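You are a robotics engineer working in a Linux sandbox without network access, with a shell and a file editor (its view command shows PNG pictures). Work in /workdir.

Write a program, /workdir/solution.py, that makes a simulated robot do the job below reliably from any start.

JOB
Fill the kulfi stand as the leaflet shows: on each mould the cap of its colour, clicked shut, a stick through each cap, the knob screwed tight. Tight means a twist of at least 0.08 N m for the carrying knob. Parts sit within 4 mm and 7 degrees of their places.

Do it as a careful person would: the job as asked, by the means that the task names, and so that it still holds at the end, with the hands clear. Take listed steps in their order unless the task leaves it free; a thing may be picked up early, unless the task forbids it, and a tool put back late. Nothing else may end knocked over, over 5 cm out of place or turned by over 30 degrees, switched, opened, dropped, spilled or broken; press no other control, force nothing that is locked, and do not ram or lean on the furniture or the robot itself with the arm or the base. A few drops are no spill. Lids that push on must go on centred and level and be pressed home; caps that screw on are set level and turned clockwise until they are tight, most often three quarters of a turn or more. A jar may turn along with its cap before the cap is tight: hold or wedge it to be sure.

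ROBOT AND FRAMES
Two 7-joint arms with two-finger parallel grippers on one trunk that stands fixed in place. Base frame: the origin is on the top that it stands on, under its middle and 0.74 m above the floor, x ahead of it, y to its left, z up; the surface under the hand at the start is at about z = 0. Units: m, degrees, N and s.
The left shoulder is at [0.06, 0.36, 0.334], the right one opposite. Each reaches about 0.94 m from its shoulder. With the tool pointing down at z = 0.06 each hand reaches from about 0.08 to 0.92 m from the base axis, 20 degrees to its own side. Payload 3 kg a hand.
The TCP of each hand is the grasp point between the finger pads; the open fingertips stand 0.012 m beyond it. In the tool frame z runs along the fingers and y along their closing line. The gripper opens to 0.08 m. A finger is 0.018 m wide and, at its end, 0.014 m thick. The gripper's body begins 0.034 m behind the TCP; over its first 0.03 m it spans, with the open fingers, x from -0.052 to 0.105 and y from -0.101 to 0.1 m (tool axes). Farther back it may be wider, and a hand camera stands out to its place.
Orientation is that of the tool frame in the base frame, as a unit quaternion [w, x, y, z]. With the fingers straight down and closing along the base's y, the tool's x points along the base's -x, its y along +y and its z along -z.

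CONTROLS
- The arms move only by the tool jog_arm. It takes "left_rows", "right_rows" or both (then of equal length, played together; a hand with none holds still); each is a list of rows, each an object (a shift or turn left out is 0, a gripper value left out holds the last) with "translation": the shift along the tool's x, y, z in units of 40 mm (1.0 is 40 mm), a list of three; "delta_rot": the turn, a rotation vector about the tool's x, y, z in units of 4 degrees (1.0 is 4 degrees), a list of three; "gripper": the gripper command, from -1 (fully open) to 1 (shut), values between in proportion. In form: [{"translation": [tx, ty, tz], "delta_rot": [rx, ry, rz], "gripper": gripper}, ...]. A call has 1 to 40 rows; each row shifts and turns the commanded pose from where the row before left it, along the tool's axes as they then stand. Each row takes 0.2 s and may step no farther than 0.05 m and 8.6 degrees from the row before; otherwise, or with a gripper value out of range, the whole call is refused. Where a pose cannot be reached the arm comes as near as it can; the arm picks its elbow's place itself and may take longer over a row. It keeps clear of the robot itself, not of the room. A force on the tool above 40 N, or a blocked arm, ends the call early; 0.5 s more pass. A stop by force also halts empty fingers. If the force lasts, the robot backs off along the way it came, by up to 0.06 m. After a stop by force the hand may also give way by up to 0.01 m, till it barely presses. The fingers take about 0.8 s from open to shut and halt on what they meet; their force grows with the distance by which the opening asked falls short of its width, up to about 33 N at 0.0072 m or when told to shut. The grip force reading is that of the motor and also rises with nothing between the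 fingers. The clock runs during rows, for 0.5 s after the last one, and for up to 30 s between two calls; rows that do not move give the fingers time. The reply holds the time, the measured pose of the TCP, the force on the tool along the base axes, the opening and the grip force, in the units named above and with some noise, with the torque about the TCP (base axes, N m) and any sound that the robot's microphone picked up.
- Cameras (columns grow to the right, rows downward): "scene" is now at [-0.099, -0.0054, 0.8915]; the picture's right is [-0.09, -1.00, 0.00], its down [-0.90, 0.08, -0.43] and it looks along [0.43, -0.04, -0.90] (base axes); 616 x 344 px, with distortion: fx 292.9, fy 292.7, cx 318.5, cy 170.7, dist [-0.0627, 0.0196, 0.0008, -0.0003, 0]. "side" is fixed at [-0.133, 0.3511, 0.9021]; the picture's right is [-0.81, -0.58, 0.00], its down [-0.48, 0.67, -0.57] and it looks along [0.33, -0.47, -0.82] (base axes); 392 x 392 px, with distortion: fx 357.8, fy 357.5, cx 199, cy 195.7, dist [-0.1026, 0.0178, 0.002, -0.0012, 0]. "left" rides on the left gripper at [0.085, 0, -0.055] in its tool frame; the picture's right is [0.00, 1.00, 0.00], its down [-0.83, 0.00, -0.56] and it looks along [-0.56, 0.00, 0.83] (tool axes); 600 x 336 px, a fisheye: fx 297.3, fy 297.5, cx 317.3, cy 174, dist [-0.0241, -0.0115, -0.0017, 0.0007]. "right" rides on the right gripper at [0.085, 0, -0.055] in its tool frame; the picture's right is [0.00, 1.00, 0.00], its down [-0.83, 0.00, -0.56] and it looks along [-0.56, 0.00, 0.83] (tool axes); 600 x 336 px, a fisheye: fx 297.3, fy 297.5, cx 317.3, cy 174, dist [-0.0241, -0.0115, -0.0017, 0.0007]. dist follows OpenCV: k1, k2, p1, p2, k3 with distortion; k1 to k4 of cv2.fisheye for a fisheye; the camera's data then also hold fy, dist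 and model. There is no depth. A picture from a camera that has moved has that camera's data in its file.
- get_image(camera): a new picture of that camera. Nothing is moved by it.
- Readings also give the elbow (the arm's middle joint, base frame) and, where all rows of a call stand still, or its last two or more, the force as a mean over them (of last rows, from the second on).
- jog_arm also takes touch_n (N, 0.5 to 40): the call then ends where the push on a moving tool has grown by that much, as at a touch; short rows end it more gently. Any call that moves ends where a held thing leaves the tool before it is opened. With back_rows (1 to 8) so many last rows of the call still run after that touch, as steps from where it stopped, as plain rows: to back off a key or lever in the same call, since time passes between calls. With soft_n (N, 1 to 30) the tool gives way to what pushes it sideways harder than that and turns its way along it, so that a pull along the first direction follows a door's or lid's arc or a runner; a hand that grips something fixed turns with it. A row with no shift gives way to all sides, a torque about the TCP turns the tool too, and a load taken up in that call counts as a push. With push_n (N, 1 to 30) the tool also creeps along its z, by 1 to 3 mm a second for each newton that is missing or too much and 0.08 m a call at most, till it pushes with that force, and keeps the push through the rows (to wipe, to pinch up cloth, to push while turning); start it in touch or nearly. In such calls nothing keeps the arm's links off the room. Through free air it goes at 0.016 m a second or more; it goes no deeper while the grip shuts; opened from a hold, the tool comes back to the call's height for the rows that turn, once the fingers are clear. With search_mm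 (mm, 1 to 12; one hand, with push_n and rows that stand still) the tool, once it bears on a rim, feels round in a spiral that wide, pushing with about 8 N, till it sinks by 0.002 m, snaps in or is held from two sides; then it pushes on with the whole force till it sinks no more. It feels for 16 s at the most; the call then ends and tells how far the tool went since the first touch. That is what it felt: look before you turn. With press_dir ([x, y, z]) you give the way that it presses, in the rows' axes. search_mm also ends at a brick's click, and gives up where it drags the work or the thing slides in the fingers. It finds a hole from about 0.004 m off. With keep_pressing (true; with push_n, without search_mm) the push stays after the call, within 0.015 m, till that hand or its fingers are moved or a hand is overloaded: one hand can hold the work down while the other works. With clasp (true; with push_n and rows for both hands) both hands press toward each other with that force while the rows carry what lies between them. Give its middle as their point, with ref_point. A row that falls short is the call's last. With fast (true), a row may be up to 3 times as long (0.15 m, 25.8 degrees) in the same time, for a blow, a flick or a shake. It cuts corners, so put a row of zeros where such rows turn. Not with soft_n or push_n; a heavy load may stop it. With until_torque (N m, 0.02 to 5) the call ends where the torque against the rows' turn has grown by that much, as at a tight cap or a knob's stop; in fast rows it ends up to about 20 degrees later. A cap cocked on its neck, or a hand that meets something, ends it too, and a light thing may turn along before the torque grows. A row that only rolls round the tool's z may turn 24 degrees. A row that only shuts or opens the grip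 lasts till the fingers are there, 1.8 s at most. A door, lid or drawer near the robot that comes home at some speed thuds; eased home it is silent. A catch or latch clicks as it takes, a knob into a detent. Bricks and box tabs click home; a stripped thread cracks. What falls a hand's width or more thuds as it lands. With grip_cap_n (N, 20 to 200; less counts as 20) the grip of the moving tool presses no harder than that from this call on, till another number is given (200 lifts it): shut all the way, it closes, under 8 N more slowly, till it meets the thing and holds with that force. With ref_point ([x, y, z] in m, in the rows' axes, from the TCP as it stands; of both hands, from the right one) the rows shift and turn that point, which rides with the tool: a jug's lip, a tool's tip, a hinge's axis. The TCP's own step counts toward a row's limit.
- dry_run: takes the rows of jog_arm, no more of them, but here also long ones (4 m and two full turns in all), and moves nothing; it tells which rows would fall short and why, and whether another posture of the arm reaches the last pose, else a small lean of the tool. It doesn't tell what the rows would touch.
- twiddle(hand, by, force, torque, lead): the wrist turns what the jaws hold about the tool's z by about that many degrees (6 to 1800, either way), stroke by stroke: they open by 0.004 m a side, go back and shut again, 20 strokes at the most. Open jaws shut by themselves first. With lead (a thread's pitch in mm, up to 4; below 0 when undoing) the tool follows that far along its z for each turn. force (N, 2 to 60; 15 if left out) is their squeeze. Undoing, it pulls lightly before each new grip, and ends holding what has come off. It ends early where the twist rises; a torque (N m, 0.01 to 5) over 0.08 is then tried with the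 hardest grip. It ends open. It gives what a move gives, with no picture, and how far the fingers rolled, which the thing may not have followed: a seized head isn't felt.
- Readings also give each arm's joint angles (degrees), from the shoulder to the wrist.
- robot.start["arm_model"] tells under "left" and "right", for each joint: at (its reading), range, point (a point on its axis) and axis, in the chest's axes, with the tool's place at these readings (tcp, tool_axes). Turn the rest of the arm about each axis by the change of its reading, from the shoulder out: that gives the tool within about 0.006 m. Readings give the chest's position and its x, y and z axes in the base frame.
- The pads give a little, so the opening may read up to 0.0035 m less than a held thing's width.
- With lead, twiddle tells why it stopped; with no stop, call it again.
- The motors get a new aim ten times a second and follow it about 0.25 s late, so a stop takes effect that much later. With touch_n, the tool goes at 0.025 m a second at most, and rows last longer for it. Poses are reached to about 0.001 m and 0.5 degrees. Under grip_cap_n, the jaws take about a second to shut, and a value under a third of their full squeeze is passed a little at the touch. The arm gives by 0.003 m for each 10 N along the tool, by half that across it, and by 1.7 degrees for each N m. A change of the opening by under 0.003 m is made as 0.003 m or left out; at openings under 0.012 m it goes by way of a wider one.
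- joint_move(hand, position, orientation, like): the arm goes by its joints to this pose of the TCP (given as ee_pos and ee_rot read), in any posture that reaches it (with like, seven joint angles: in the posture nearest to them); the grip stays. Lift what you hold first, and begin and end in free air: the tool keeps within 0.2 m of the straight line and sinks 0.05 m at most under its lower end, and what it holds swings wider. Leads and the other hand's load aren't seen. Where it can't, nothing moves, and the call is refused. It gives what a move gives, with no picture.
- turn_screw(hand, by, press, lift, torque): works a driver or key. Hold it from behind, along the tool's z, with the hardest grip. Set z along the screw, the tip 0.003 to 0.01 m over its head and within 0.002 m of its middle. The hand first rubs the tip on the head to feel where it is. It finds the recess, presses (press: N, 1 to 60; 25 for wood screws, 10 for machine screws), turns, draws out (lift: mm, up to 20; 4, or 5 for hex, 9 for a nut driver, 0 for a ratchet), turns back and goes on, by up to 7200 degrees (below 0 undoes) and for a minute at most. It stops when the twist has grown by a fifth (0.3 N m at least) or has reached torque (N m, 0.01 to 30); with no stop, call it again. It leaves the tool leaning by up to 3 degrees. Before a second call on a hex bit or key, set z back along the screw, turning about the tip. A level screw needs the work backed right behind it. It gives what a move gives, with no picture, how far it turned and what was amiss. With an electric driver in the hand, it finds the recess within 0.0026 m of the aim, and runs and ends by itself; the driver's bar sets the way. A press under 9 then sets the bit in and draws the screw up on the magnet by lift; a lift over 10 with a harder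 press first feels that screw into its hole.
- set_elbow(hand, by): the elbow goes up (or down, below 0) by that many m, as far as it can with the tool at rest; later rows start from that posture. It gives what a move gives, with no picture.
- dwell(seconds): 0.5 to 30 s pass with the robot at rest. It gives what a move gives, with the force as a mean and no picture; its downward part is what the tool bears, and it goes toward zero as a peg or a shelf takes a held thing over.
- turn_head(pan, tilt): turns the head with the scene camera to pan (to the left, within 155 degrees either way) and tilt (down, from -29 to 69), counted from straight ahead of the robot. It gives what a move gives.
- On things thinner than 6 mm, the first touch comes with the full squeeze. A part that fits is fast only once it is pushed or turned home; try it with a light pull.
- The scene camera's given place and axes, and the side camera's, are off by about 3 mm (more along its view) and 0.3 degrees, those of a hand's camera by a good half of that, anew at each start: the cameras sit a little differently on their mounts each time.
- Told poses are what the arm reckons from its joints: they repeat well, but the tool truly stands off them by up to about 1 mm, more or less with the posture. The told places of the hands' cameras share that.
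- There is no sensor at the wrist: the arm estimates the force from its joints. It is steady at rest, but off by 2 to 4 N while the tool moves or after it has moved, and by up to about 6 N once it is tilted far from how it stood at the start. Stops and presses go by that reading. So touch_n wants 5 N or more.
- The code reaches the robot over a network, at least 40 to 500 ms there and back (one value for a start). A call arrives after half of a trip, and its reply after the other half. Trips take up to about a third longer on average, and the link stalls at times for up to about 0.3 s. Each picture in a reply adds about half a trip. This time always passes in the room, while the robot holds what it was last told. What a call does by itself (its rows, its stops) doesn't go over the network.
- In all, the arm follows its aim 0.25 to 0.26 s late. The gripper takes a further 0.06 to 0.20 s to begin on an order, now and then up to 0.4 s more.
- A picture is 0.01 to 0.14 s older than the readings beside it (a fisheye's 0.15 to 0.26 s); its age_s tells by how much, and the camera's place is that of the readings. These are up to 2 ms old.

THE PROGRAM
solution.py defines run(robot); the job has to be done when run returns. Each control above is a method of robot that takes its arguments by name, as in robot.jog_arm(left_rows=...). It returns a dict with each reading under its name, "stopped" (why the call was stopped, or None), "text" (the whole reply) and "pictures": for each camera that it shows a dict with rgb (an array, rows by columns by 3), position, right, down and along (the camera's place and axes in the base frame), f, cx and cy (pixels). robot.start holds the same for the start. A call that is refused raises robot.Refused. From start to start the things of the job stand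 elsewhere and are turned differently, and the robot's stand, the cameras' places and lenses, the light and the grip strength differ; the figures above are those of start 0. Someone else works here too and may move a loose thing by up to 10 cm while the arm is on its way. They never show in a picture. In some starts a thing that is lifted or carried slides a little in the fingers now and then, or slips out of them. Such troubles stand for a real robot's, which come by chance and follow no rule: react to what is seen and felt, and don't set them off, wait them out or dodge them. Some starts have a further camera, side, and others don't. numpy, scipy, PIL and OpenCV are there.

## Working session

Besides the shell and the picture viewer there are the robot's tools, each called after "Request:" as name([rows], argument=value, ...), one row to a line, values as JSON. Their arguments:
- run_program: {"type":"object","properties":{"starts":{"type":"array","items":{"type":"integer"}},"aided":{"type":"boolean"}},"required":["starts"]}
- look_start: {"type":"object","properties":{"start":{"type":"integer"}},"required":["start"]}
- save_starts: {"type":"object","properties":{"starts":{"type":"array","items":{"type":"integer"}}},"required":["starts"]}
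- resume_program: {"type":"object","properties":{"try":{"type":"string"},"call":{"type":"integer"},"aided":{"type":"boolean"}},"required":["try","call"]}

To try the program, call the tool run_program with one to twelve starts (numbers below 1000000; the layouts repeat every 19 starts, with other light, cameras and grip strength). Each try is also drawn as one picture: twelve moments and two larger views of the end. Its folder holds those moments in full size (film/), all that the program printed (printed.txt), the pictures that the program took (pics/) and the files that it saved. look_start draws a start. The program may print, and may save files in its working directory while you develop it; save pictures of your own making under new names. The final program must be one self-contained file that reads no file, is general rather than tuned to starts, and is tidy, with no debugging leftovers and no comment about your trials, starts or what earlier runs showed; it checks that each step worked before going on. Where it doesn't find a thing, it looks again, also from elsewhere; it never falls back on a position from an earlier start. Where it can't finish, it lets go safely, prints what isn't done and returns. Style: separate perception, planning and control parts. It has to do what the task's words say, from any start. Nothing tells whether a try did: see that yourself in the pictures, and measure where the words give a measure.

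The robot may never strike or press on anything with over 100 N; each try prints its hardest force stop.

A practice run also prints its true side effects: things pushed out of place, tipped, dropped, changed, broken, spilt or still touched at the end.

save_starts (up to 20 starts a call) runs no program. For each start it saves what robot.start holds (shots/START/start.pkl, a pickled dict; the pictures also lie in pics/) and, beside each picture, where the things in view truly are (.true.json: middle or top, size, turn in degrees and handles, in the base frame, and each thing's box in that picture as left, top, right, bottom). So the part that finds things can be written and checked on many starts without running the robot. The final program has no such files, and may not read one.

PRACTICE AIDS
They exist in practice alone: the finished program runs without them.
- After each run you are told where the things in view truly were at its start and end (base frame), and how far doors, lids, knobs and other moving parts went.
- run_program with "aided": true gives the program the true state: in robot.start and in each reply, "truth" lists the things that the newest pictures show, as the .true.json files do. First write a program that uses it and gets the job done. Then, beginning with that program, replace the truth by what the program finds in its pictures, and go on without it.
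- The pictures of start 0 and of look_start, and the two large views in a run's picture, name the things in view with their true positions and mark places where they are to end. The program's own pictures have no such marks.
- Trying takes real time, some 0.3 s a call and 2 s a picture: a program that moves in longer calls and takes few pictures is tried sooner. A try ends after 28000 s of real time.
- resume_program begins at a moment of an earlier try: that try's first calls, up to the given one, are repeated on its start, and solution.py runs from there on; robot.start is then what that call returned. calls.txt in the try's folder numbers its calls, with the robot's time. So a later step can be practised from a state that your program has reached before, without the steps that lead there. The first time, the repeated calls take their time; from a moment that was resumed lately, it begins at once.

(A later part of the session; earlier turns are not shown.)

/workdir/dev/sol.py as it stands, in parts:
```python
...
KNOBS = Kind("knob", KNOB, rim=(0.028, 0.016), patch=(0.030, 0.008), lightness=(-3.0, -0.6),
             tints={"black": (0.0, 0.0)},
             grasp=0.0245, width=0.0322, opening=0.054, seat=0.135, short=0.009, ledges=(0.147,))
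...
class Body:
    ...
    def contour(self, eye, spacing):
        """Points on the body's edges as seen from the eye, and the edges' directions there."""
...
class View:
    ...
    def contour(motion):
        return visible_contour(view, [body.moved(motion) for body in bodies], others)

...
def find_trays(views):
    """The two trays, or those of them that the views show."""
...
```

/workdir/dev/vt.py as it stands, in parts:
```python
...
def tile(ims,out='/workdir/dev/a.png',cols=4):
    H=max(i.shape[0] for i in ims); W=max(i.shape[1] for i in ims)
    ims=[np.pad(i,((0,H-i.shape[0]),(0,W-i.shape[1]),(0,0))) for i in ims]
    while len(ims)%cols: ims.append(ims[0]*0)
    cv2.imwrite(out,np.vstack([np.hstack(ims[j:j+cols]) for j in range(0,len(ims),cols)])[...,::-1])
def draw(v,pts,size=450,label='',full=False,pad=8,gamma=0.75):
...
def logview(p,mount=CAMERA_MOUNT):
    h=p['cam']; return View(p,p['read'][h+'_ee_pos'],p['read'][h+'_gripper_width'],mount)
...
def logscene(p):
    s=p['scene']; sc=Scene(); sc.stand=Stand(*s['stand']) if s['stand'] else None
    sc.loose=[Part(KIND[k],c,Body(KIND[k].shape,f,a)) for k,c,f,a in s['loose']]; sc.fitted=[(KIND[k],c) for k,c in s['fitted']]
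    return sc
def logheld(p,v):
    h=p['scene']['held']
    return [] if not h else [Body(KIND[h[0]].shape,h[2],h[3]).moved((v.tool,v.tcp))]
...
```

```bash
cd /workdir; cat dev/harness.py; cat dev/vt.py; cat dev/seg.sh dev/pic.py dev/sum.py; ls dev runs | head -200
```

```text
# ---- development harness ----
import pickle, sys, traceback
np.set_printoptions(precision=4, suppress=True, linewidth=220)
LOG=[]; TAG=['']; TRACE=open('trace.txt','w',buffering=1); NCALL=[0]; TRUTH={}; JOB=[None]
def T_(s): TRACE.write(s+'\n')
_look=Hand.look; _call=Hand.call
def look(self):
    v=_look(self); p=dict(self.readings['pictures'][self.side]); p['cam']=self.side; p['mount']=self.mount
    f=sys._getframe(1); p['tag']=TAG[0]+' '+f.f_code.co_name+'<'+f.f_back.f_code.co_name
    p['read']={k:x for k,x in self.readings.items() if k not in('pictures','arm_model','text')}; LOG.append(p); v.index=len(LOG)-1
    j=JOB[0]
    if j: 
        import copy
        sc=j.scene; B=lambda b:(b.foot.copy(),b.axis.copy())
        p['scene']=dict(stand=None if sc.stand is None else (sc.stand.centre.copy(),sc.stand.angle),loose=[(q.kind.name,q.colour,*B(q.body)) for q in sc.loose],fitted=[(k.name,c) for k,c in sc.fitted],held=None if not j.held else (j.held.kind.name,j.held.colour,*B(j.held.body)))
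    T_(f'   picture {len(LOG)-1} {p["tag"]}')
    for t in self.readings.get('truth',[]):
        if 'stick' in t['name']:
            if t['tilt']>4: T_(f"      truth: stick {t['centre']} tilt {t['tilt']}")
            continue
        o=TRUTH.get(t['name']); TRUTH[t['name']]=t
        if o and (np.abs(np.array(o['centre'])-t['centre']).max()>0.0015 or abs(o['tilt']-t['tilt'])>1): T_(f"      truth: {t['name']} {o['centre']} -> {t['centre']} tilt {t['tilt']} yaw {t['yaw']}")
    return v
def call(self,control,**a):
    try: r=_call(self,control,**a)
    except Trouble as t:
        T_(f'REFUSED {control} {t}'); raise
    NCALL[0]+=1
    if control not in('dwell','get_image') or r.get('heard'):
        extra=[l[:230] for l in r['text'].split('\n') if not l.startswith(('left_','right_','time_s','chest','head','left joints','right joints'))]
        opt={k:(len(x) if k.endswith('rows') else x) for k,x in a.items() if k not in('hand','position','orientation','like','press_dir')}
        dq=np.abs(self.posture-a['like']).max().round(1) if 'like' in a else ''
        T_(f"{NCALL[0]} t{r.get('time_s')} {self.side[0]} {control[:3]} {' '.join(f'{k[-6:]}={x}' for k,x in opt.items())} {self.pose[:3].round(4)} {self.pose[3:].round(1)} F{self.reading('ft_force')} w{self.opening} q{self.posture.round().astype(int).tolist()} {dq} {extra or ''}".replace(', ',','))
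    return r
Hand.look=look; Hand.call=call
_fit=fit_bodies
def fit_bodies(view,bodies,spread,reach,others=(),pivot=None,frame=np.eye(3)):
    m,s=_fit(view,bodies,spread,reach,others,pivot,frame); b=bodies[0].moved(m); f=sys._getframe(1)
    T_(f"      fit {f.f_code.co_name} n{len(bodies)} r{reach} support {s:.2f} foot {b.foot.round(4)} moved {((b.foot-bodies[0].foot)@frame*1000).round(1)} turn {(Rotation.from_matrix(m[0]).as_rotvec(degrees=True)@frame).round(1)}")
    return m,s
_step=Job.take_step
def take_step(self,kind,colour):
    TAG[0]=colour+'-'+kind.name; T_('== '+TAG[0]); return _step(self,kind,colour)
Job.take_step=take_step
_init=Job.__init__
def init(self,robot): _init(self,robot); JOB[0]=self
Job.__init__=init
_ts=Scene.take_survey
def ts(self,views):
    _ts(self,views); T_(f'   survey: {self.stand} '+' '.join(f'{p.colour}-{p.kind.name}{p.body.foot[:2].round(3)}' for p in self.loose))
Scene.take_survey=ts
_ti=Trouble.__init__
def ti(self,*a): T_('!! '+str(a[0])); Exception.__init__(self,*a)
Trouble.__init__=ti
_play=Hand.play
def play(self,poses,**o):
    known=self.commanded is not None; st=_play(self,poses,**o)
    if not st: ERR.append((known,*(self.pose-poses[-1])))
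    return st
ERR=[]; Hand.play=play
import time as _t; T0=_t.time()
def savelog(): pickle.dump(LOG,open('log.pkl','wb')); np.save('err.npy',np.array(ERR)); T_(f'real {_t.time()-T0:.0f} cpu {_t.process_time():.0f}')
_run=run
def run(robot):
    try:
        _run(robot)
        tr=robot.get_image(camera='scene').get('truth')
        if tr: pickle.dump(tr,open('end_truth.pkl','wb'))
    finally: savelog()

_lah=Job.look_at_held
def look_at_held(self):
    old=self.held.body; r=_lah(self); new=self.held.body; k=self.held.kind
    d=(new.at(k.grasp)-old.at(k.grasp))*1000; a=np.degrees(np.arccos(min(1,new.axis@old.axis)))
    T_(f"      held {'SLID ' if np.linalg.norm(d)>2.8 or a>3 else ''}{k.name} by {d.round(1)} turn {a:.1f} foot in tool {(new.foot*1000).round(1)}")
    return r
Job.look_at_held=look_at_held
import sys,pickle,glob,json,time
import numpy as np
np.set_printoptions(precision=4,suppress=True,linewidth=200)
src=''.join(open(f).read() for f in sorted(glob.glob('/workdir/src/[a-z]_*.py')))
open('/workdir/dev/sol.py','w').write(src)
sys.path.insert(0,'/workdir/dev')
from sol import *
import sol
def tile(ims,out='/workdir/dev/a.png',cols=4):
    H=max(i.shape[0] for i in ims); W=max(i.shape[1] for i in ims)
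    ims=[np.pad(i,((0,H-i.shape[0]),(0,W-i.shape[1]),(0,0))) for i in ims]
    while len(ims)%cols: ims.append(ims[0]*0)
    cv2.imwrite(out,np.vstack([np.hstack(ims[j:j+cols]) for j in range(0,len(ims),cols)])[...,::-1])
def draw(v,pts,size=450,label='',full=False,pad=8,gamma=0.75):
    if not isinstance(pts,list): pts=[pts]
    uv=[v.project(p) for p in pts if len(p)]; H,W=v.rgb.shape[:2]
    if full or not uv: lo,hi=np.array([0,0]),np.array([W,H])
    else:
        a=np.vstack(uv); lo=np.clip(a.min(0)-pad,0,[W-8,H-8]).astype(int); hi=np.clip(a.max(0)+pad,lo+8,[W,H]).astype(int)
    z=size/max(hi-lo); im=(255*(v.rgb[lo[1]:hi[1],lo[0]:hi[0]]/255)**gamma).astype(np.uint8); im=cv2.resize(im,None,fx=z,fy=z,interpolation=cv2.INTER_CUBIC)
    for u,c in zip(uv,[(255,0,0),(0,255,255),(255,0,255),(0,255,0),(255,128,0)]*20):
        for q in (u-lo+0.5)*z-0.5: cv2.circle(im,(int(round(q[0])),int(round(q[1]))),1,c,-1)
    im=np.ascontiguousarray(im[::-1,::-1]); cv2.putText(im,label,(3,14),0,0.45,(255,255,0),1); return im
def logview(p,mount=CAMERA_MOUNT):
    h=p['cam']; return View(p,p['read'][h+'_ee_pos'],p['read'][h+'_gripper_width'],mount)
def startview(S,h,mount=CAMERA_MOUNT): return View(S['pictures'][h],S[h+'_ee_pos'],0.08,mount)
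KIND={k.name:k for k in (MOULDS,CAPS,KNOBS,STICKS)}
def logscene(p):
    s=p['scene']; sc=Scene(); sc.stand=Stand(*s['stand']) if s['stand'] else None
    sc.loose=[Part(KIND[k],c,Body(KIND[k].shape,f,a)) for k,c,f,a in s['loose']]; sc.fitted=[(KIND[k],c) for k,c in s['fitted']]
    return sc
def logheld(p,v):
    h=p['scene']['held']
    return [] if not h else [Body(KIND[h[0]].shape,h[2],h[3]).moved((v.tool,v.tcp))]
def plot(curves,label='',lo=-1,hi=1,size=(400,200),marks=()):
    im=np.full((size[1],size[0],3),255,np.uint8); Y=lambda y:(hi-np.clip(y,lo,hi))/(hi-lo)*(size[1]-1)
    cv2.line(im,(0,int(Y(0))),(size[0],int(Y(0))),(200,200,200)); cv2.rectangle(im,(0,0),(size[0]-1,size[1]-1),(150,150,150))
    for c,col in zip(curves,[(255,0,0),(200,170,0),(0,0,0),(0,0,255),(0,160,0)]):
        cv2.polylines(im,[np.c_[np.linspace(0,size[0]-1,len(c)),Y(c)].astype(np.int32)],False,col)
    for m in marks: x=int(m/len(curves[0])*size[0]); cv2.line(im,(x,0),(x,size[1]),(0,200,0))
    cv2.putText(im,label,(3,12),0,0.4,(0,0,160),1); return im
#!/bin/bash
# usage: seg.sh run firstcall lastcall [width]
awk -v a=$2 -v b=$3 '$1 ~ /^[0-9]+$/ {n=$1} n>=a && n<=b' /workdir/runs/$1/trace.txt | grep -v "picture.*survey\|fit track_held" | sed 's/stopped in row [0-9]* ([a-z]* hand): the force on the tool changed.*/TOUCH/; s/jog t_rows=/j/; s/  */ /g; s/stops so far[^]]*//' | cut -c1-${4:-200}
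from vt import *
# usage: pic.py run:index ... ; draws the scene as believed
ims=[]
K={'mould':MOULD,'cap':CAP,'knob':KNOB,'stick':STICK}
for a in sys.argv[1:]:
    run,i=a.split(':'); L=pickle.load(open(f'runs/{run}/log.pkl','rb')); p=L[int(i)]; v=logview(p,p['mount']); sc=p['scene']; pts=[]
    for k,c,f,ax in sc['loose']: pts.append(Body(K[k],f,ax).contour(v.eye,0.006)[0])
    pts=[np.vstack(pts)] if pts else []
    if sc['stand']: pts.append(np.vstack([b.contour(v.eye,0.008)[0] for b in Stand(*sc['stand']).bodies()]))
    ims.append(draw(v,pts,780,a+' '+p['tag'],full=True))
tile(ims,cols=2)
import sys,glob,re,os,pickle,numpy as np
for d in sorted([d for a in sys.argv[1:] for d in glob.glob(f'/workdir/runs/{a}*')],key=lambda d:(d.split('/')[-1][:3],int(d.split('start')[-1]))):
    if not os.path.exists(d+'/trace.txt'): continue
    tag='';ev=[];t=0;conf={};srch=[];L=open(d+'/trace.txt').read().split('\n')
    for i,l in enumerate(L):
        m=re.match(r'(\d+) t([\d.]+)',l)
        if m: t=float(m[2]); n=m[1]
        if l.startswith('== '): tag=l[3:]
        if l.startswith('!! '): ev.append(f'{tag}@{n}: '+l[3:90])
        if 'SLID' in l: ev.append(f'{tag}@{n}: '+re.sub(' +',' ',l.strip()[5:].split('foot')[0]))
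        if 'thud' in l: ev.append(f'{tag}@{n}: thud')
        if 'rch_mm' in l: srch.append(tag)
        if 'fit locate' in l and any('take_step<' in x for x in L[i-8:i] if 'picture' in x) and not any('line_up' in x for x in L[i-5:i]): conf.setdefault(tag.split('-')[1],[]).append(float(l.split('support ')[1][:4]))
    print(d.split('/')[-1],f't{t:.0f}',L[-2][:30] if L[-2].startswith('real') else 'RUNNING '+tag,'conf',{k:min(v) for k,v in conf.items()},'search',' '.join(x[0:2]+'-'+x.split('-')[1] for x in srch))
    for e in ev: print('     ',e)
    if os.path.exists(d+'/printed.txt'):
        for l in open(d+'/printed.txt'):
            if l.startswith(('Not done','Stopped','Trace')) or 'Error' in l: print('   >>',l.strip()[:150])
dev:
a.png
b.png
build.sh
c1.py
c2.py
cam.py
col.pkl
dims.py
dims2.py
dims3.py
e1.py
e10.py
e11.py
e2.py
e3.py
e4.py
e5.py
e6.py
e7.py
e8.py
e9.py
ed.py
fing.py
fing2.py
harness.py
kin.py
logsheet.py
mont.py
mont0.png
mont12.png
mont18.png
mont2.py
mont6.png
mont_left0.png
mont_left12.png
mont_right0.png
mont_right12.png
par0.pkl
pic.py
prof.pkl
room.pkl
seg.sh
sheet.py
sol.py
sticks.pkl
sum.py
t1.py
t10.py
t11.py
t12.py
t13.py
t14.py
t15.py
t16.py
t17.py
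t18.py
t19.py
t2.py
t20.py
t21.py
t22.py
t23.py
t24.py
t25.py
t26.py
t27.py
t28.py
t29.py
t3.py
t30.py
t31.py
t32.py
t33.py
t34.py
t35.py
t36.py
t37.py
t38.py
t39.py
t4.py
t40.py
t41.py
t42.py
t43.py
t44.py
t45.py
t46.py
t47.py
t48.py
t49.py
t5.py
t6.py
t7.py
t8.py
t9.py
tab.py
tab2.py
tr.sh
vt.py
xlib.py

runs:
002_start7
003_start0
004_start0
005_start0
006_start0
007_start0
008_start0
009_start0
011_start0
011_start1
011_start10
011_start13
011_start14
011_start18
011_start2
011_start3
011_start4
011_start5
011_start6
011_start7
012_start0
013_start1
014_start1
015_start3
015_start5
015_start9
016_start0
017_start0
018_start0
019_start18
020_start13
020_start4
021_start0
021_start1
021_start10
021_start11
021_start12
021_start2
021_start3
021_start5
021_start6
021_start7
021_start8
021_start9
022_start10
023_start19
023_start21
023_start23
023_start26
023_start27
023_start29
023_start32
023_start33
023_start34
023_start35
023_start36
023_start37
024_start23
025_start37
026_start19
026_start21
026_start23
026_start26
026_start27
026_start29
026_start30
026_start32
026_start33
026_start34
026_start35
026_start36
027_start21
028_start19
029_start19
029_start38
029_start39
029_start40
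029_start41
029_start42
029_start43
029_start44
029_start45
029_start46
029_start47
029_start48
```

```bash
cd /workdir; export OMP_NUM_THREADS=1 OPENBLAS_NUM_THREADS=1; cat > dev/t50.py <<'E'
from vt import *
# tray detection on the first survey of all runs of the given batches
for d in sorted([d for a in sys.argv[1:] for d in glob.glob(f'/workdir/runs/{a}*')]):
    try: L=pickle.load(open(d+'/log.pkl','rb'))
    except Exception: continue
    P=[p for p in L if 'survey' in p['tag']][:6]
    V=[logview(p,p['mount']) for p in P]
    old=sol.peaks; got=[]
    def pk(v,l,a,c):
        r=old(v,0.1,a,3); got.append(r); return old(v,l,a,c)
    sol.peaks=pk
    T=find_trays(V); sol.peaks=old
    print(d.split('/')[-1],[(t.centre.round(3).tolist(),t.angle) for t in T],[(p.round(2).tolist(),round(s,2)) for p,s in got[0]])
E
python3 dev/t50.py 029 026
```

```text
026_start19 [([0.38, 0.204], np.float64(0.0)), ([0.352, -0.4], np.float64(7.5))] [([0.38, 0.2], 0.73), ([0.35, -0.4], 0.61), ([0.39, -0.09], 0.45)]
026_start21 [([0.352, 0.206], np.float64(4.5)), ([0.364, -0.392], np.float64(0.0))] [([0.35, 0.21], 0.7), ([0.36, -0.39], 0.69), ([0.39, -0.09], 0.48)]
026_start23 [([0.372, -0.276], np.float64(3.0)), ([0.368, 0.3], np.float64(-1.5))] [([0.37, -0.28], 0.65), ([0.37, 0.3], 0.65), ([0.27, 0.01], 0.21)]
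026_start26 [([0.346, -0.196], np.float64(-1.5)), ([0.364, 0.408], np.float64(-3.0))] [([0.35, -0.2], 0.7), ([0.36, 0.41], 0.67), ([0.39, 0.1], 0.47)]
026_start27 [([0.382, 0.252], np.float64(0.0)), ([0.362, -0.356], np.float64(4.5))] [([0.38, 0.25], 0.71), ([0.36, -0.36], 0.62), ([0.38, -0.05], 0.43)]
026_start29 [([0.334, 0.404], np.float64(0.0)), ([0.322, -0.186], np.float64(0.0))] [([0.33, 0.4], 0.66), ([0.32, -0.19], 0.66), ([0.27, 0.11], 0.33)]
026_start30 [([0.38, 0.304], np.float64(0.0)), ([0.344, -0.284], np.float64(3.0))] [([0.38, 0.3], 0.69), ([0.34, -0.28], 0.69), ([0.39, 0.01], 0.38)]
026_start32 [([0.368, 0.366], np.float64(3.0)), ([0.376, -0.238], np.float64(1.5))] [([0.37, 0.37], 0.66), ([0.38, -0.24], 0.61), ([0.39, 0.06], 0.44)]
026_start33 [([0.366, 0.214], np.float64(3.0)), ([0.34, -0.386], np.float64(6.0))] [([0.37, 0.21], 0.64), ([0.34, -0.39], 0.6), ([0.39, -0.08], 0.44)]
026_start34 [([0.376, -0.358], np.float64(0.0)), ([0.366, 0.238], np.float64(-1.5))] [([0.38, -0.36], 0.68), ([0.37, 0.24], 0.66), ([0.39, -0.06], 0.53)]
026_start35 [([0.362, 0.398], np.float64(0.0)), ([0.346, -0.188], np.float64(6.0))] [([0.36, 0.4], 0.7), ([0.35, -0.19], 0.63), ([0.4, 0.1], 0.29)]
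026_start36 [([0.376, 0.308], np.float64(0.0)), ([0.354, -0.304], np.float64(3.0))] [([0.38, 0.31], 0.69), ([0.35, -0.3], 0.67), ([0.39, 0.01], 0.4)]
029_start19 [([0.38, 0.204], np.float64(0.0)), ([0.352, -0.4], np.float64(7.5))] [([0.38, 0.2], 0.73), ([0.35, -0.4], 0.61), ([0.39, -0.09], 0.45)]
029_start38 [([0.384, 0.2], np.float64(0.0))] [([0.38, 0.2], 0.69), ([0.35, -0.4], 0.5), ([0.39, -0.1], 0.42)]
029_start39 [([0.382, 0.302], np.float64(0.0)), ([0.358, -0.296], np.float64(-4.5))] [([0.38, 0.3], 0.73), ([0.36, -0.3], 0.68), ([0.39, 0.0], 0.49)]
029_start40 [([0.352, 0.206], np.float64(4.5)), ([0.364, -0.392], np.float64(0.0))] [([0.35, 0.21], 0.7), ([0.36, -0.39], 0.66), ([0.39, -0.09], 0.48)]
029_start41 [([0.362, 0.23], np.float64(3.0)), ([0.376, -0.36], np.float64(1.5))] [([0.36, 0.23], 0.7), ([0.38, -0.36], 0.61), ([0.4, -0.06], 0.4)]
029_start42 [([0.37, -0.276], np.float64(3.0)), ([0.368, 0.3], np.float64(0.0))] [([0.37, -0.28], 0.69), ([0.37, 0.3], 0.67), ([0.27, 0.01], 0.21)]
029_start43 [([0.35, -0.296], np.float64(0.0)), ([0.374, 0.3], np.float64(3.0))] [([0.35, -0.3], 0.66), ([0.37, 0.3], 0.61), ([0.39, 0.0], 0.45)]
029_start44 [([0.382, 0.304], np.float64(0.0)), ([0.352, -0.308], np.float64(10.5))] [([0.38, 0.3], 0.65), ([0.35, -0.31], 0.6), ([0.39, 0.01], 0.41)]
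029_start45 [([0.362, 0.408], np.float64(-3.0)), ([0.348, -0.196], np.float64(-1.5))] [([0.36, 0.41], 0.67), ([0.35, -0.2], 0.66), ([0.39, 0.1], 0.47)]
029_start46 [([0.382, 0.254], np.float64(0.0)), ([0.362, -0.354], np.float64(4.5))] [([0.38, 0.25], 0.73), ([0.36, -0.35], 0.67), ([0.38, -0.04], 0.45)]
029_start47 [([0.37, 0.284], np.float64(3.0)), ([0.34, -0.292], np.float64(6.0))] [([0.37, 0.28], 0.69), ([0.34, -0.29], 0.67), ([0.26, -0.0], 0.22)]
029_start48 [([0.32, -0.188], np.float64(1.5)), ([0.334, 0.402], np.float64(0.0))] [([0.32, -0.19], 0.71), ([0.33, 0.4], 0.69), ([0.36, 0.11], 0.36)]
```

View /workdir/start0/pics/000_scene.png

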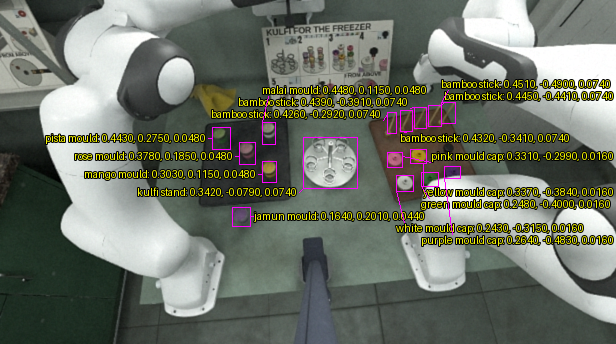

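```bash
cd /workdir; for d in runs/02[1-9]*; do [ -f $d/trace.txt ] || continue; awk -v d=$(basename $d) '/^== /{tag=$2} /left the tool|thud|not between/{print d, tag, substr($0,1,190)}' $d/trace.txt; done | sed 's/  */ /g' | cut -c1-260
```

```text
021_start2 purple-cap 402 t613.0 r jog t_rows=20 [0.4096 0.1278 0.2 ] [ 0.1 38.2] F[ 2.6 1.6 -1.1] w0.0244 q[22,37,29,92,12,81,46] ['heard: thud','stopped in row 20 (right hand): the held thing left the tool;
021_start2 purple-cap !! the right hand was stopped: stopped in row 20 (right hand): the held thing left the tool; the commanded pose is now the measured one
021_start6 yellow-mould 37 t51.5 r jog t_rows=6 [0.3031 0.214 0.1863] [ 0. -0.2] F[ 1.3 -2. 0.9] w0.0081 q[65,23,2,110,-1,47,68] ['stopped in row 4 (right hand): the held thing left the tool; the commanded pos
021_start6 yellow-mould !! the right hand was stopped: stopped in row 4 (right hand): the held thing left the tool; the commanded pose is now the measured one
026_start19 white-mould 135 t236.2 r jog t_rows=4 ouch_n=7.0 [ 0.3984 -0.0463 0.1761] [-151. 0.] F[1. 1.1 2.7] w0.0011 q[45,0,-2,144,0,35,-166] ['stopped in row 4 (right hand): the held thing left the tool; t
026_start19 white-mould !! the right hand was stopped: stopped in row 4 (right hand): the held thing left the tool; the commanded pose is now the measured one
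026_start19 yellow-stick 494 t1087.5 r jog t_rows=6 [ 0.4247 -0.2907 0.283 ] [-44.9 -0. ] F[ 0.9 -0.4 1.3] w0.0 q[21,-28,-11,154,-6,54,60] ['stopped in row 5 (right hand): the held thing left the tool; the comma
026_start19 yellow-stick !! the right hand was stopped: stopped in row 5 (right hand): the held thing left the tool; the commanded pose is now the measured one
026_start34 pink-stick 484 t934.6 r jog t_rows=6 [ 0.4615 -0.3605 0.2304] [129.9 0. ] F[-0.2 0.3 -0.2] w0.0 q[12,-17,-12,153,-5,43,-126] ['stopped in row 4 (right hand): the held thing left the tool; the comm
026_start34 pink-stick !! the right hand was stopped: stopped in row 4 (right hand): the held thing left the tool; the commanded pose is now the measured one
026_start36 pink-mould 108 t181.5 r jog t_rows=6 [0.3737 0.29 0.1844] [120.1 -0.3] F[-0.4 0.9 -0.7] w0.0 q[63,39,2,83,-1,58,-56] ['stopped in row 4 (right hand): the held thing left the tool; the commanded po
026_start36 pink-mould !! the right hand was stopped: stopped in row 4 (right hand): the held thing left the tool; the commanded pose is now the measured one
026_start36 pink-mould 206 t349.7 r jog t_rows=6 [0.3741 0.2916 0.1926] [119.9 -0.1] F[ 1.7 0.4 -0.2] w0.0 q[63,39,2,82,-1,59,-55] ['stopped in row 4 (right hand): the held thing left the tool; the commanded po
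026_start36 pink-mould !! the right hand was stopped: stopped in row 4 (right hand): the held thing left the tool; the commanded pose is now the measured one
029_start19 yellow-mould 50 t85.0 r jog t_rows=8 ouch_n=7.0 [ 0.2769 -0.0713 0.1413] [-7.1 -0.3] F[0. 0.6 0.6] w0.0084 q[38,-9,16,163,6,25,56] ['stopped in row 1 (right hand): the held thing left the tool; the co
029_start19 yellow-mould !! the mould is not between the fingers
029_start19 purple-mould 175 t315.6 r jog t_rows=7 [0.1631 0.2015 0.2022] [165. -13.9] F[0.2 1.8 1.5] w0.0111 q[18,26,61,122,-13,45,-80] ['stopped in row 5 (right hand): the held thing left the tool; the commanded
029_start19 purple-mould !! the right hand was stopped: stopped in row 5 (right hand): the held thing left the tool; the commanded pose is now the measured one
029_start40 purple-mould 164 t269.7 r jog t_rows=6 [0.2167 0.2899 0.2634] [-164.8 0.1] F[ 0.5 0.9 -0.2] w0.0224 q[28,42,63,93,-40,70,-96] ['heard: thud','stopped in row 6 (right hand): the held thing left the t
029_start40 purple-mould !! the right hand was stopped: stopped in row 6 (right hand): the held thing left the tool; the commanded pose is now the measured one
029_start45 yellow-mould 42 t64.3 r jog t_rows=6 [0.2808 0.3222 0.2081] [35. -0.1] F[ 0.7 -2.2 -0.9] w0.0 q[44,43,37,82,-28,63,51] ['stopped in row 5 (right hand): the held thing left the tool; the commanded pose 
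029_start45 yellow-mould !! the right hand was stopped: stopped in row 5 (right hand): the held thing left the tool; the commanded pose is now the measured one
029_start46 green-stick 417 t942.4 l jog t_rows=6 [ 0.4466 -0.3002 0.2517] [119.9 0.2] F[ 0.1 -2.3 -0.5] w0.0 q[52,47,12,61,-9,73,-177] ['stopped in row 4 (left hand): the held thing left the tool; the commande
029_start46 green-stick !! the left hand was stopped: stopped in row 4 (left hand): the held thing left the tool; the commanded pose is now the measured one
```

```bash
cd /workdir; dev/seg.sh 029_start19 164 182 230; echo; dev/seg.sh 029_start40 154 170 230
```

```text
164 t297.5 r joi [0.2025 0.1441 0.3102] [164.8 -14. ] F[-0.3 1.8 -0.1] w0.0643 q[-28,12,101,125,2,58,-93] 3.4 
165 t298.5 r j1 [0.2024 0.144 0.3099] [164.9 -14.1] F[-0.7 1.7 -0.1] w0.0643 q[-28,12,101,125,2,58,-93] 
166 t300.1 r j4 [0.1635 0.202 0.22 ] [165.1 -14. ] F[ 0.9 -0.2 1.8] w0.0643 q[16,25,63,121,-11,47,-81] 
167 t301.1 r j1 [0.1638 0.2019 0.2199] [165.1 -14.1] F[ 1.1 -0.3 1.5] w0.0643 q[16,25,63,121,-11,47,-81] 
 picture 33 purple-mould sight<pick
 fit track_part n1 r10 support 0.49 foot [0.164 0.2016 0. ] moved [ 0. -0.4 0. ] turn [0. 0. 0.]
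170 t307.8 r j4 ouch_n=7.0 [0.1635 0.2014 0.1204] [165.1 -14.1] F[1.1 0.6 2.1] w0.0643 q[26,35,50,122,-21,36,-76] 
 picture 34 purple-mould sight<pick
 fit track_part n1 r10 support 0.36 foot [0.1634 0.2012 0. ] moved [-0.6 -0.4 0. ] turn [0. 0. 0.]
173 t312.0 r j2 ouch_n=7.0 [0.1635 0.2016 0.0807] [165.1 -14.1] F[-0.1 0.5 0.3] w0.0643 q[30,39,46,122,-25,33,-75] 
174 t313.9 r j1 [0.1635 0.2015 0.0807] [165.1 -14.1] F[-0.1 0.6 0.5] w0.0424 q[30,39,46,122,-25,33,-75] 
175 t315.6 r j7 [0.1631 0.2015 0.2022] [165. -13.9] F[0.2 1.8 1.5] w0.0111 q[18,26,61,122,-13,45,-80] ['stopped in row 5 (right hand): the held thing left the tool; the commanded pose is now the measured one']
!! the right hand was stopped: stopped in row 5 (right hand): the held thing left the tool; the commanded pose is now the measured one
176 t317.2 r j1 [0.163 0.2016 0.2021] [165. -13.9] F[0.2 1.7 1.6] w0.0643 q[18,27,61,122,-13,45,-80] 
177 t318.2 r j1 [0.1632 0.2014 0.2196] [164.9 -13.9] F[-0.6 1.6 1.4] w0.0643 q[16,25,63,122,-11,47,-81] 
178 t319.9 r j4 [0.2014 0.1426 0.3097] [165. -14.] F[-1.6 0.5 2.3] w0.0643 q[-30,13,102,126,2,57,-93] 
179 t323.8 r joi [ 0.4197 -0.0296 0.38 ] [-0. 29.1] F[-0.5 0.6 1.5] w0.0643 q[23,2,12,107,16,95,34] 11.3 
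 truth: jamun mould [0.164, 0.201, 0.044] -> [0.173, 0.156, 0.017] tilt 83 yaw 162.0
182 t327.6 r joi [ 0.3199 -0.17 0.38 ] [ 0.1 29. ] F[-0.4 0.9 2. ] w0.0643 q[30,-25,-2,136,12,96,26] 1.1 

154 t254.6 r j1 [0.2796 0.2524 0.3099] [-164.8 0.1] F[-0.6 0.1 -0.1] w0.064 q[17,38,68,95,-36,73,-103] 
155 t256.0 r j4 [0.2182 0.2878 0.2193] [-164.9 0. ] F[0. 0.6 0.4] w0.064 q[28,45,60,96,-42,66,-95] 
156 t256.9 r j1 [0.2178 0.2876 0.2198] [-164.8 0. ] F[-0.8 0.5 0.8] w0.064 q[28,45,60,96,-42,66,-95] 
 picture 30 purple-mould sight<pick
 fit track_part n1 r10 support 0.44 foot [0.2173 0.2908 0.004 ] moved [-0.7 2.8 0. ] turn [0. 0. 0.]
159 t262.7 r j4 ouch_n=7.0 [0.217 0.2906 0.1233] [-164.9 0. ] F[-0.1 0.1 1.4] w0.064 q[32,53,54,96,-49,58,-91] 
 picture 31 purple-mould sight<pick
 fit track_part n1 r10 support 0.45 foot [0.2174 0.2905 0.004 ] moved [ 0.2 -0.3 0. ] turn [0. 0. 0.]
162 t266.3 r j2 ouch_n=7.0 [0.217 0.2904 0.0825] [-164.8 0. ] F[0.1 1.2 0.8] w0.064 q[34,56,51,96,-52,55,-90] 
163 t267.8 r j1 [0.2174 0.2903 0.0825] [-164.9 0. ] F[0.1 0.9 1. ] w0.042 q[34,56,51,96,-52,55,-90] 
164 t269.7 r j6 [0.2167 0.2899 0.2634] [-164.8 0.1] F[ 0.5 0.9 -0.2] w0.0224 q[28,42,63,93,-40,70,-96] ['heard: thud','stopped in row 6 (right hand): the held thing left the tool; the commanded pose is now the measured one']
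!! the right hand was stopped: stopped in row 6 (right hand): the held thing left the tool; the commanded pose is now the measured one
165 t271.1 r j1 [0.2167 0.29 0.2635] [-164.8 0.1] F[ 0.4 0.8 -0.1] w0.0644 q[28,42,63,93,-40,70,-96] 
166 t272.4 r j3 [0.2786 0.2528 0.3096] [-164.8 0.2] F[0.1 1.6 0.4] w0.0644 q[17,37,67,95,-36,72,-104] 
167 t274.7 r joi [0.3499 0.0496 0.2587] [98.8 19.3] F[1.1 1.3 1.5] w0.0644 q[24,12,34,114,-10,79,-38] 0.2 
168 t277.1 r joi [ 0.35 -0.1199 0.3203] [-0.1 28.9] F[0. 1.5 1.2] w0.0644 q[31,-14,1,134,15,85,27] 1.0 
 truth: jamun mould [0.219, 0.29, 0.048] -> [0.244, 0.227, 0.021] tilt 83 yaw -143.0
```

```bash
cd /workdir; dev/seg.sh 029_start41 340 500 250 | grep -v " joi \|survey:" | cut -c1-250 | head -120
```

```text
340 t610.0 l j1 [ 0.3703 -0.0029 0.1248] [-60. 0.1] F[-2.5 0.8 -0.8] w0.0233 q[17,12,31,142,-12,29,-2] 
341 t612.0 l j9 ouch_n=7.0 [ 0.3705 -0.0024 0.1169] [-60. 0.] F[-2.1 0.6 1.3] w0.0235 q[18,13,30,142,-14,28,-1] ["TOUCH
342 t615.1 l j12 push_n=30 [ 0.3714 -0.0041 0.1154] [-60. 0.1] F[-7.4 7.4 31.4] w0.0235 q[18,13,30,141,-14,28,0] ['heard: snap']
343 t616.7 l j4 [ 0.3697 -0.0027 0.2076] [-60. 0.] F[-1.1 0.4 -2.4] w0.0233 q[15,-2,34,140,1,41,-11] 
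344 t617.7 l j1 [ 0.3728 -0.0041 0.2212] [-60. 0.1] F[-1.9 -0.1 -1.1] w0.0233 q[15,-3,34,139,2,43,-12] 
 picture 59 purple-cap take_step<take_step
 truth: purple mould cap [0.369, -0.001, 0.126] -> [0.369, -0.002, 0.102] tilt 0 yaw -43.0
 fit track_stand n21 r10 support 0.37 foot [ 0.4021 -0.0586 0. ] moved [ 0.2 -0.4 0. ] turn [0. 0. 0.1]
 fit locate n1 r6 support 0.46 foot [ 0.3702 -0.0019 0.09 ] moved [-0. 1.1 0. ] turn [0. 0. 0.]
== black-knob
347 t625.8 l j3 [ 0.373 -0.0034 0.3106] [-60. -0.2] F[-0.9 0.1 0.2] w0.0233 q[16,-12,32,133,8,57,-16] 
349 t629.5 l j1 [ 0.3513 -0.3614 0.31 ] [-54.7 -26.1] F[-1.8 0.8 1.8] w0.0542 q[65,31,4,87,-14,38,22] 
350 t631.3 l j5 [ 0.3639 -0.4477 0.2202] [-54.8 -26.1] F[-1.6 1.9 3. ] w0.0542 q[68,57,4,56,-14,43,23] 
351 t635.5 l j3 ouch_n=7.0 [ 0.3639 -0.4476 0.1353] [-54.8 -26.2] F[-1.3 1.2 3.4] w0.0542 q[69,64,3,55,-15,36,24] 
 picture 60 black-knob sight<pick
 fit track_part n1 r10 support 0.55 foot [ 0.3649 -0.4464 0.004 ] moved [0.9 1.6 0. ] turn [0. 0. 0.]
354 t640.5 l j3 ouch_n=7.0 [ 0.3654 -0.4462 0.0709] [-54.8 -26.1] F[-2.2 -0.6 3.3] w0.0542 q[69,72,2,50,-15,34,25] 
 picture 61 black-knob sight<pick
 fit track_part n1 r10 support 0.08 foot [ 0.3673 -0.4488 0.004 ] moved [ 2.4 -2.4 0. ] turn [0. 0. 0.]
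!! the black knob is not where it was
357 t644.2 l j5 [ 0.3658 -0.4462 0.2201] [-54.7 -26.1] F[-3.2 0.2 0.3] w0.0542 q[68,56,4,56,-14,43,23] 
358 t646.0 l j5 [ 0.3518 -0.3582 0.3098] [-54.7 -26.3] F[-2. -1.7 1.8] w0.0542 q[65,30,5,88,-14,37,23] 
== black-knob
384 t698.7 l j1 [ 0.362 -0.2922 0.3102] [-49.9 -13.8] F[-2.3 0.1 1. ] w0.0542 q[62,24,4,92,-7,50,20] 
385 t700.6 l j5 [ 0.3557 -0.3819 0.2196] [-49.9 -13.6] F[-0.8 1.1 0.7] w0.0542 q[66,46,4,70,-9,52,24] 
386 t702.2 l j1 ouch_n=7.0 [ 0.3561 -0.3817 0.1986] [-49.9 -13.8] F[-1.7 0.5 1.8] w0.0542 q[68,47,2,70,-8,49,23] 
 picture 68 black-knob sight<pick
 fit track_part n1 r10 support 0.16 foot [ 0.3565 -0.3818 0.004 ] moved [0.5 0.2 0. ] turn [0. 0. 0.]
!! the black knob is not where it was
389 t704.9 l j1 [ 0.3559 -0.3811 0.2195] [-50. -13.8] F[-0.7 -0.5 0.8] w0.0542 q[68,46,2,70,-8,51,23] 
390 t706.7 l j5 [ 0.3621 -0.2911 0.3094] [-50. -13.9] F[-1.2 0.8 -0.2] w0.0542 q[63,24,3,92,-6,50,19] 
== black-knob
416 t757.6 l j1 [ 0.3619 -0.287 0.3103] [-0.1 0. ] F[-2.4 -0.3 -0.2] w0.0542 q[65,32,0,77,0,72,65] 
417 t759.5 l j5 [ 0.3584 -0.3776 0.2194] [-0.1 0. ] F[-3.7 2.2 1. ] w0.0542 q[68,60,1,41,-1,79,68] 
418 t760.5 l j1 [ 0.3586 -0.3776 0.2199] [-0.1 -0.1] F[-3.7 2.4 1. ] w0.0542 q[68,60,1,41,-1,79,68] 
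 picture 75 black-knob sight<pick
 fit track_part n1 r10 support 0.21 foot [ 0.3555 -0.3767 0.004 ] moved [-2.5 1.3 0. ] turn [0. 0. 0.]
421 t769.0 l j5 ouch_n=7.0 [ 0.3556 -0.376 0.0681] [-0.1 -0.1] F[-0.3 -1. 0.6] w0.0542 q[68,69,1,48,-1,64,68] 
 picture 76 black-knob sight<pick
 fit track_part n1 r10 support 0.12 foot [ 0.3522 -0.3769 0.004 ] moved [-3.3 -0.3 0. ] turn [0. 0. 0.]
!! the black knob is not where it was
424 t773.2 l j5 [ 0.3563 -0.3756 0.2189] [-0.1 -0.1] F[-1.5 0.4 -1.4] w0.0542 q[68,58,1,44,-1,77,68] 
425 t775.2 l j5 [ 0.3628 -0.2844 0.3093] [-0.1 0. ] F[-1.1 -0.1 1.1] w0.0542 q[64,31,1,78,-1,71,65] 
== black-knob
452 t831.9 l j1 [ 0.362 -0.2897 0.3103] [130.1 14. ] F[-0.4 0.1 1.5] w0.0542 q[66,24,0,93,-5,50,-161] 
453 t833.9 l j5 [ 0.3581 -0.3789 0.2198] [130.1 13.9] F[-0.4 0.7 0.7] w0.0542 q[69,46,-1,71,-5,51,-158] 
454 t834.8 l j1 [ 0.3582 -0.3787 0.2202] [130.1 14. ] F[-0.5 0.6 1. ] w0.0542 q[69,45,-1,71,-5,51,-158] 
 picture 83 black-knob sight<pick
 fit track_part n1 r10 support 0.46 foot [ 0.3618 -0.3847 0.004 ] moved [ 3.8 -4.7 0. ] turn [0. 0. 0.]
457 t843.3 l j5 ouch_n=7.0 [ 0.3621 -0.3836 0.071 ] [130.1 14. ] F[-1.7 0.7 1. ] w0.0542 q[69,60,-1,68,-6,39,-157] 
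 picture 84 black-knob sight<pick
 fit track_part n1 r10 support 0.24 foot [ 0.3637 -0.3881 0.004 ] moved [ 1.9 -3.4 0. ] turn [0. 0. 0.]
460 t847.5 l j2 ouch_n=7.0 [ 0.3637 -0.3871 0.0306] [130.1 14. ] F[-2.1 1.2 1.7] w0.0542 q[69,66,-1,62,-6,38,-157] 
461 t849.3 l j1 [ 0.3634 -0.3873 0.0308] [130.1 14. ] F[-2.1 1.1 1.9] w0.0325 q[69,66,-1,62,-6,38,-157] 
462 t851.4 l j6 [ 0.363 -0.3867 0.2096] [130.1 14. ] F[-1.2 -0.8 0.4] w0.0325 q[69,48,0,67,-6,51,-158] 
463 t855.4 l j11 [ 0.3993 -0.0581 0.2102] [144.1 14.2] F[-2. -2.1 1.7] w0.0325 q[59,4,-8,138,-8,24,-158] 
 picture 85 black-knob look_at_held<look_at_held
 held SLID knob by [-3.2 -0.5 2.6] turn 6.0 foot in tool [-11.3 -0.5 28.1]
 fit track_stand n22 r10 support 0.43 foot [ 0.4017 -0.0574 0. ] moved [1.7 0.6 0. ] turn [ 0. 0. -0.2]
466 t859.4 l j1 ouch_n=7.0 [ 0.4027 -0.059 0.1918] [144.2 20. ] F[-0.7 0.4 0.4] w0.0325 q[60,6,-10,141,-16,14,-150] 
 picture 86 black-knob look_at_held<look_at_held
 held knob by [-0.5 0.1 0.4] turn 0.8 foot in tool [-11.6 -0.4 28.6]
 fit track_stand n22 r10 support 0.43 foot [ 0.4018 -0.0574 0. ] moved [0.1 0. 0. ] turn [ 0. 0. -0.]
 fit locate n1 r6 support 0.45 foot [ 0.4018 -0.0572 0. ] moved [0. 0.2 0. ] turn [0. 0. 0.]
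469 t862.8 l j1 [ 0.4031 -0.0591 0.193 ] [144.1 19.2] F[-0.9 1.2 0. ] w0.0325 q[60,6,-10,141,-15,15,-152] 
470 t863.8 l j1 ouch_n=7.0 [ 0.4029 -0.058 0.1863] [144.1 19.3] F[-2.1 0.5 0.8] w0.0325 q[59,7,-10,141,-16,14,-151] 
471 t866.1 l j8 ouch_n=7.0 [ 0.4036 -0.0586 0.1722] [144.1 19.3] F[-1.5 0.2 4.8] w0.0325 q[59,9,-10,141,-16,12,-150] 
472 t867.8 l j7 ouch_n=7.0 [ 0.4036 -0.059 0.1718] [144.1 19.2] F[-2. 0. 3.4] w0.0325 q[59,9,-10,141,-16,12,-150] ["TOUCH
473 t869.2 l j1 [ 0.4036 -0.0589 0.1717] [144.1 19.2] F[-1.8 0.4 2.7] w0.0544 q[59,9,-10,141,-16,12,-150] 
474 t870.5 l j3 [ 0.4033 -0.0575 0.1652] [144. 0.3] F[-0.8 -0.3 2.5] w0.0544 q[52,13,-2,129,1,38,-166] 
475 t874.3 l twi by=900 force=20 torque=0.15 lead=1.0 [ 0.4033 -0.0575 0.1652] [144. 0.4] F[-0.8 -0.3 2.5] w0.0 q[52,13,-2,129,1,37,-166] ['fingers rolled: 0.0','strokes: 0','stopped: the jaws are shut,and hold nothing']
476 t876.6 l twi by=900 force=20 torque=0.15 lead=1.0 [ 0.4033 -0.0575 0.1652] [144. 0.4] F[-0.9 -0.4 2.4] w0.0 q[52,13,-2,129,1,37,-166] ['fingers rolled: 0.0','strokes: 0','stopped: the jaws are shut,and hold nothing']
477 t878.8 l twi by=900 force=20 torque=0.15 lead=1.0 [ 0.4033 -0.0575 0.1652] [144. 0.4] F[-0.8 -0.4 2.4] w0.0 q[52,13,-2,129,1,37,-166] ['fingers rolled: 0.0','strokes: 0','stopped: the jaws are shut,and hold nothing']
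478 t881.1 l twi by=900 force=20 torque=0.15 lead=1.0 [ 0.4033 -0.0575 0.1652] [144. 0.4] F[-0.9 -0.3 2.6] w0.0 q[52,13,-2,129,1,37,-166] ['fingers rolled: 0.0','strokes: 0','stopped: the jaws are shut,and hold nothing']
479 t883.4 l twi by=900 force=20 torque=0.15 lead=1.0 [ 0.4033 -0.0575 0.1652] [144. 0.4] F[-0.9 -0.4 2.6] w0.0 q[52,13,-2,129,1,37,-166] ['fingers rolled: 0.0','strokes: 0','stopped: the jaws are shut,and hold nothing']
!! the knob did not come tight
480 t884.6 l j2 [ 0.4034 -0.0569 0.2212] [144. 0.1] F[-2.1 1.5 -1.5] w0.0 q[52,7,-2,128,0,46,-165] 
481 t886.0 l j3 [ 0.4029 -0.057 0.3109] [144. 0.1] F[-0.2 0.2 -0.8] w0.0 q[51,0,-1,122,0,58,-165] 
== black-knob
```

```bash
cd /workdir; export OMP_NUM_THREADS=1 OPENBLAS_NUM_THREADS=1; cat > dev/t51.py <<'E'
from vt import *
L=pickle.load(open('runs/029_start41/log.pkl','rb'))
ims=[]
for i in (60,61,68,75,76,83,84,85):
    p=L[i]; v=logview(p,p['mount']); sc=logscene(p)
    b=[q.body for q in sc.loose if q.kind is KNOBS] or logheld(p,v)
    ims.append(draw(v,[b[0].contour(v.eye,0.004)[0]],390,str(i),pad=40))
tile(ims,cols=4)
E
python3 dev/t51.py; grep "survey:" runs/029_start41/trace.txt | grep -o "black-knob\[[^]]*\]"
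```

```text
black-knob[ 0.364 -0.448]
black-knob[ 0.356 -0.382]
black-knob[ 0.358 -0.378]
black-knob[ 0.358 -0.38 ]
```

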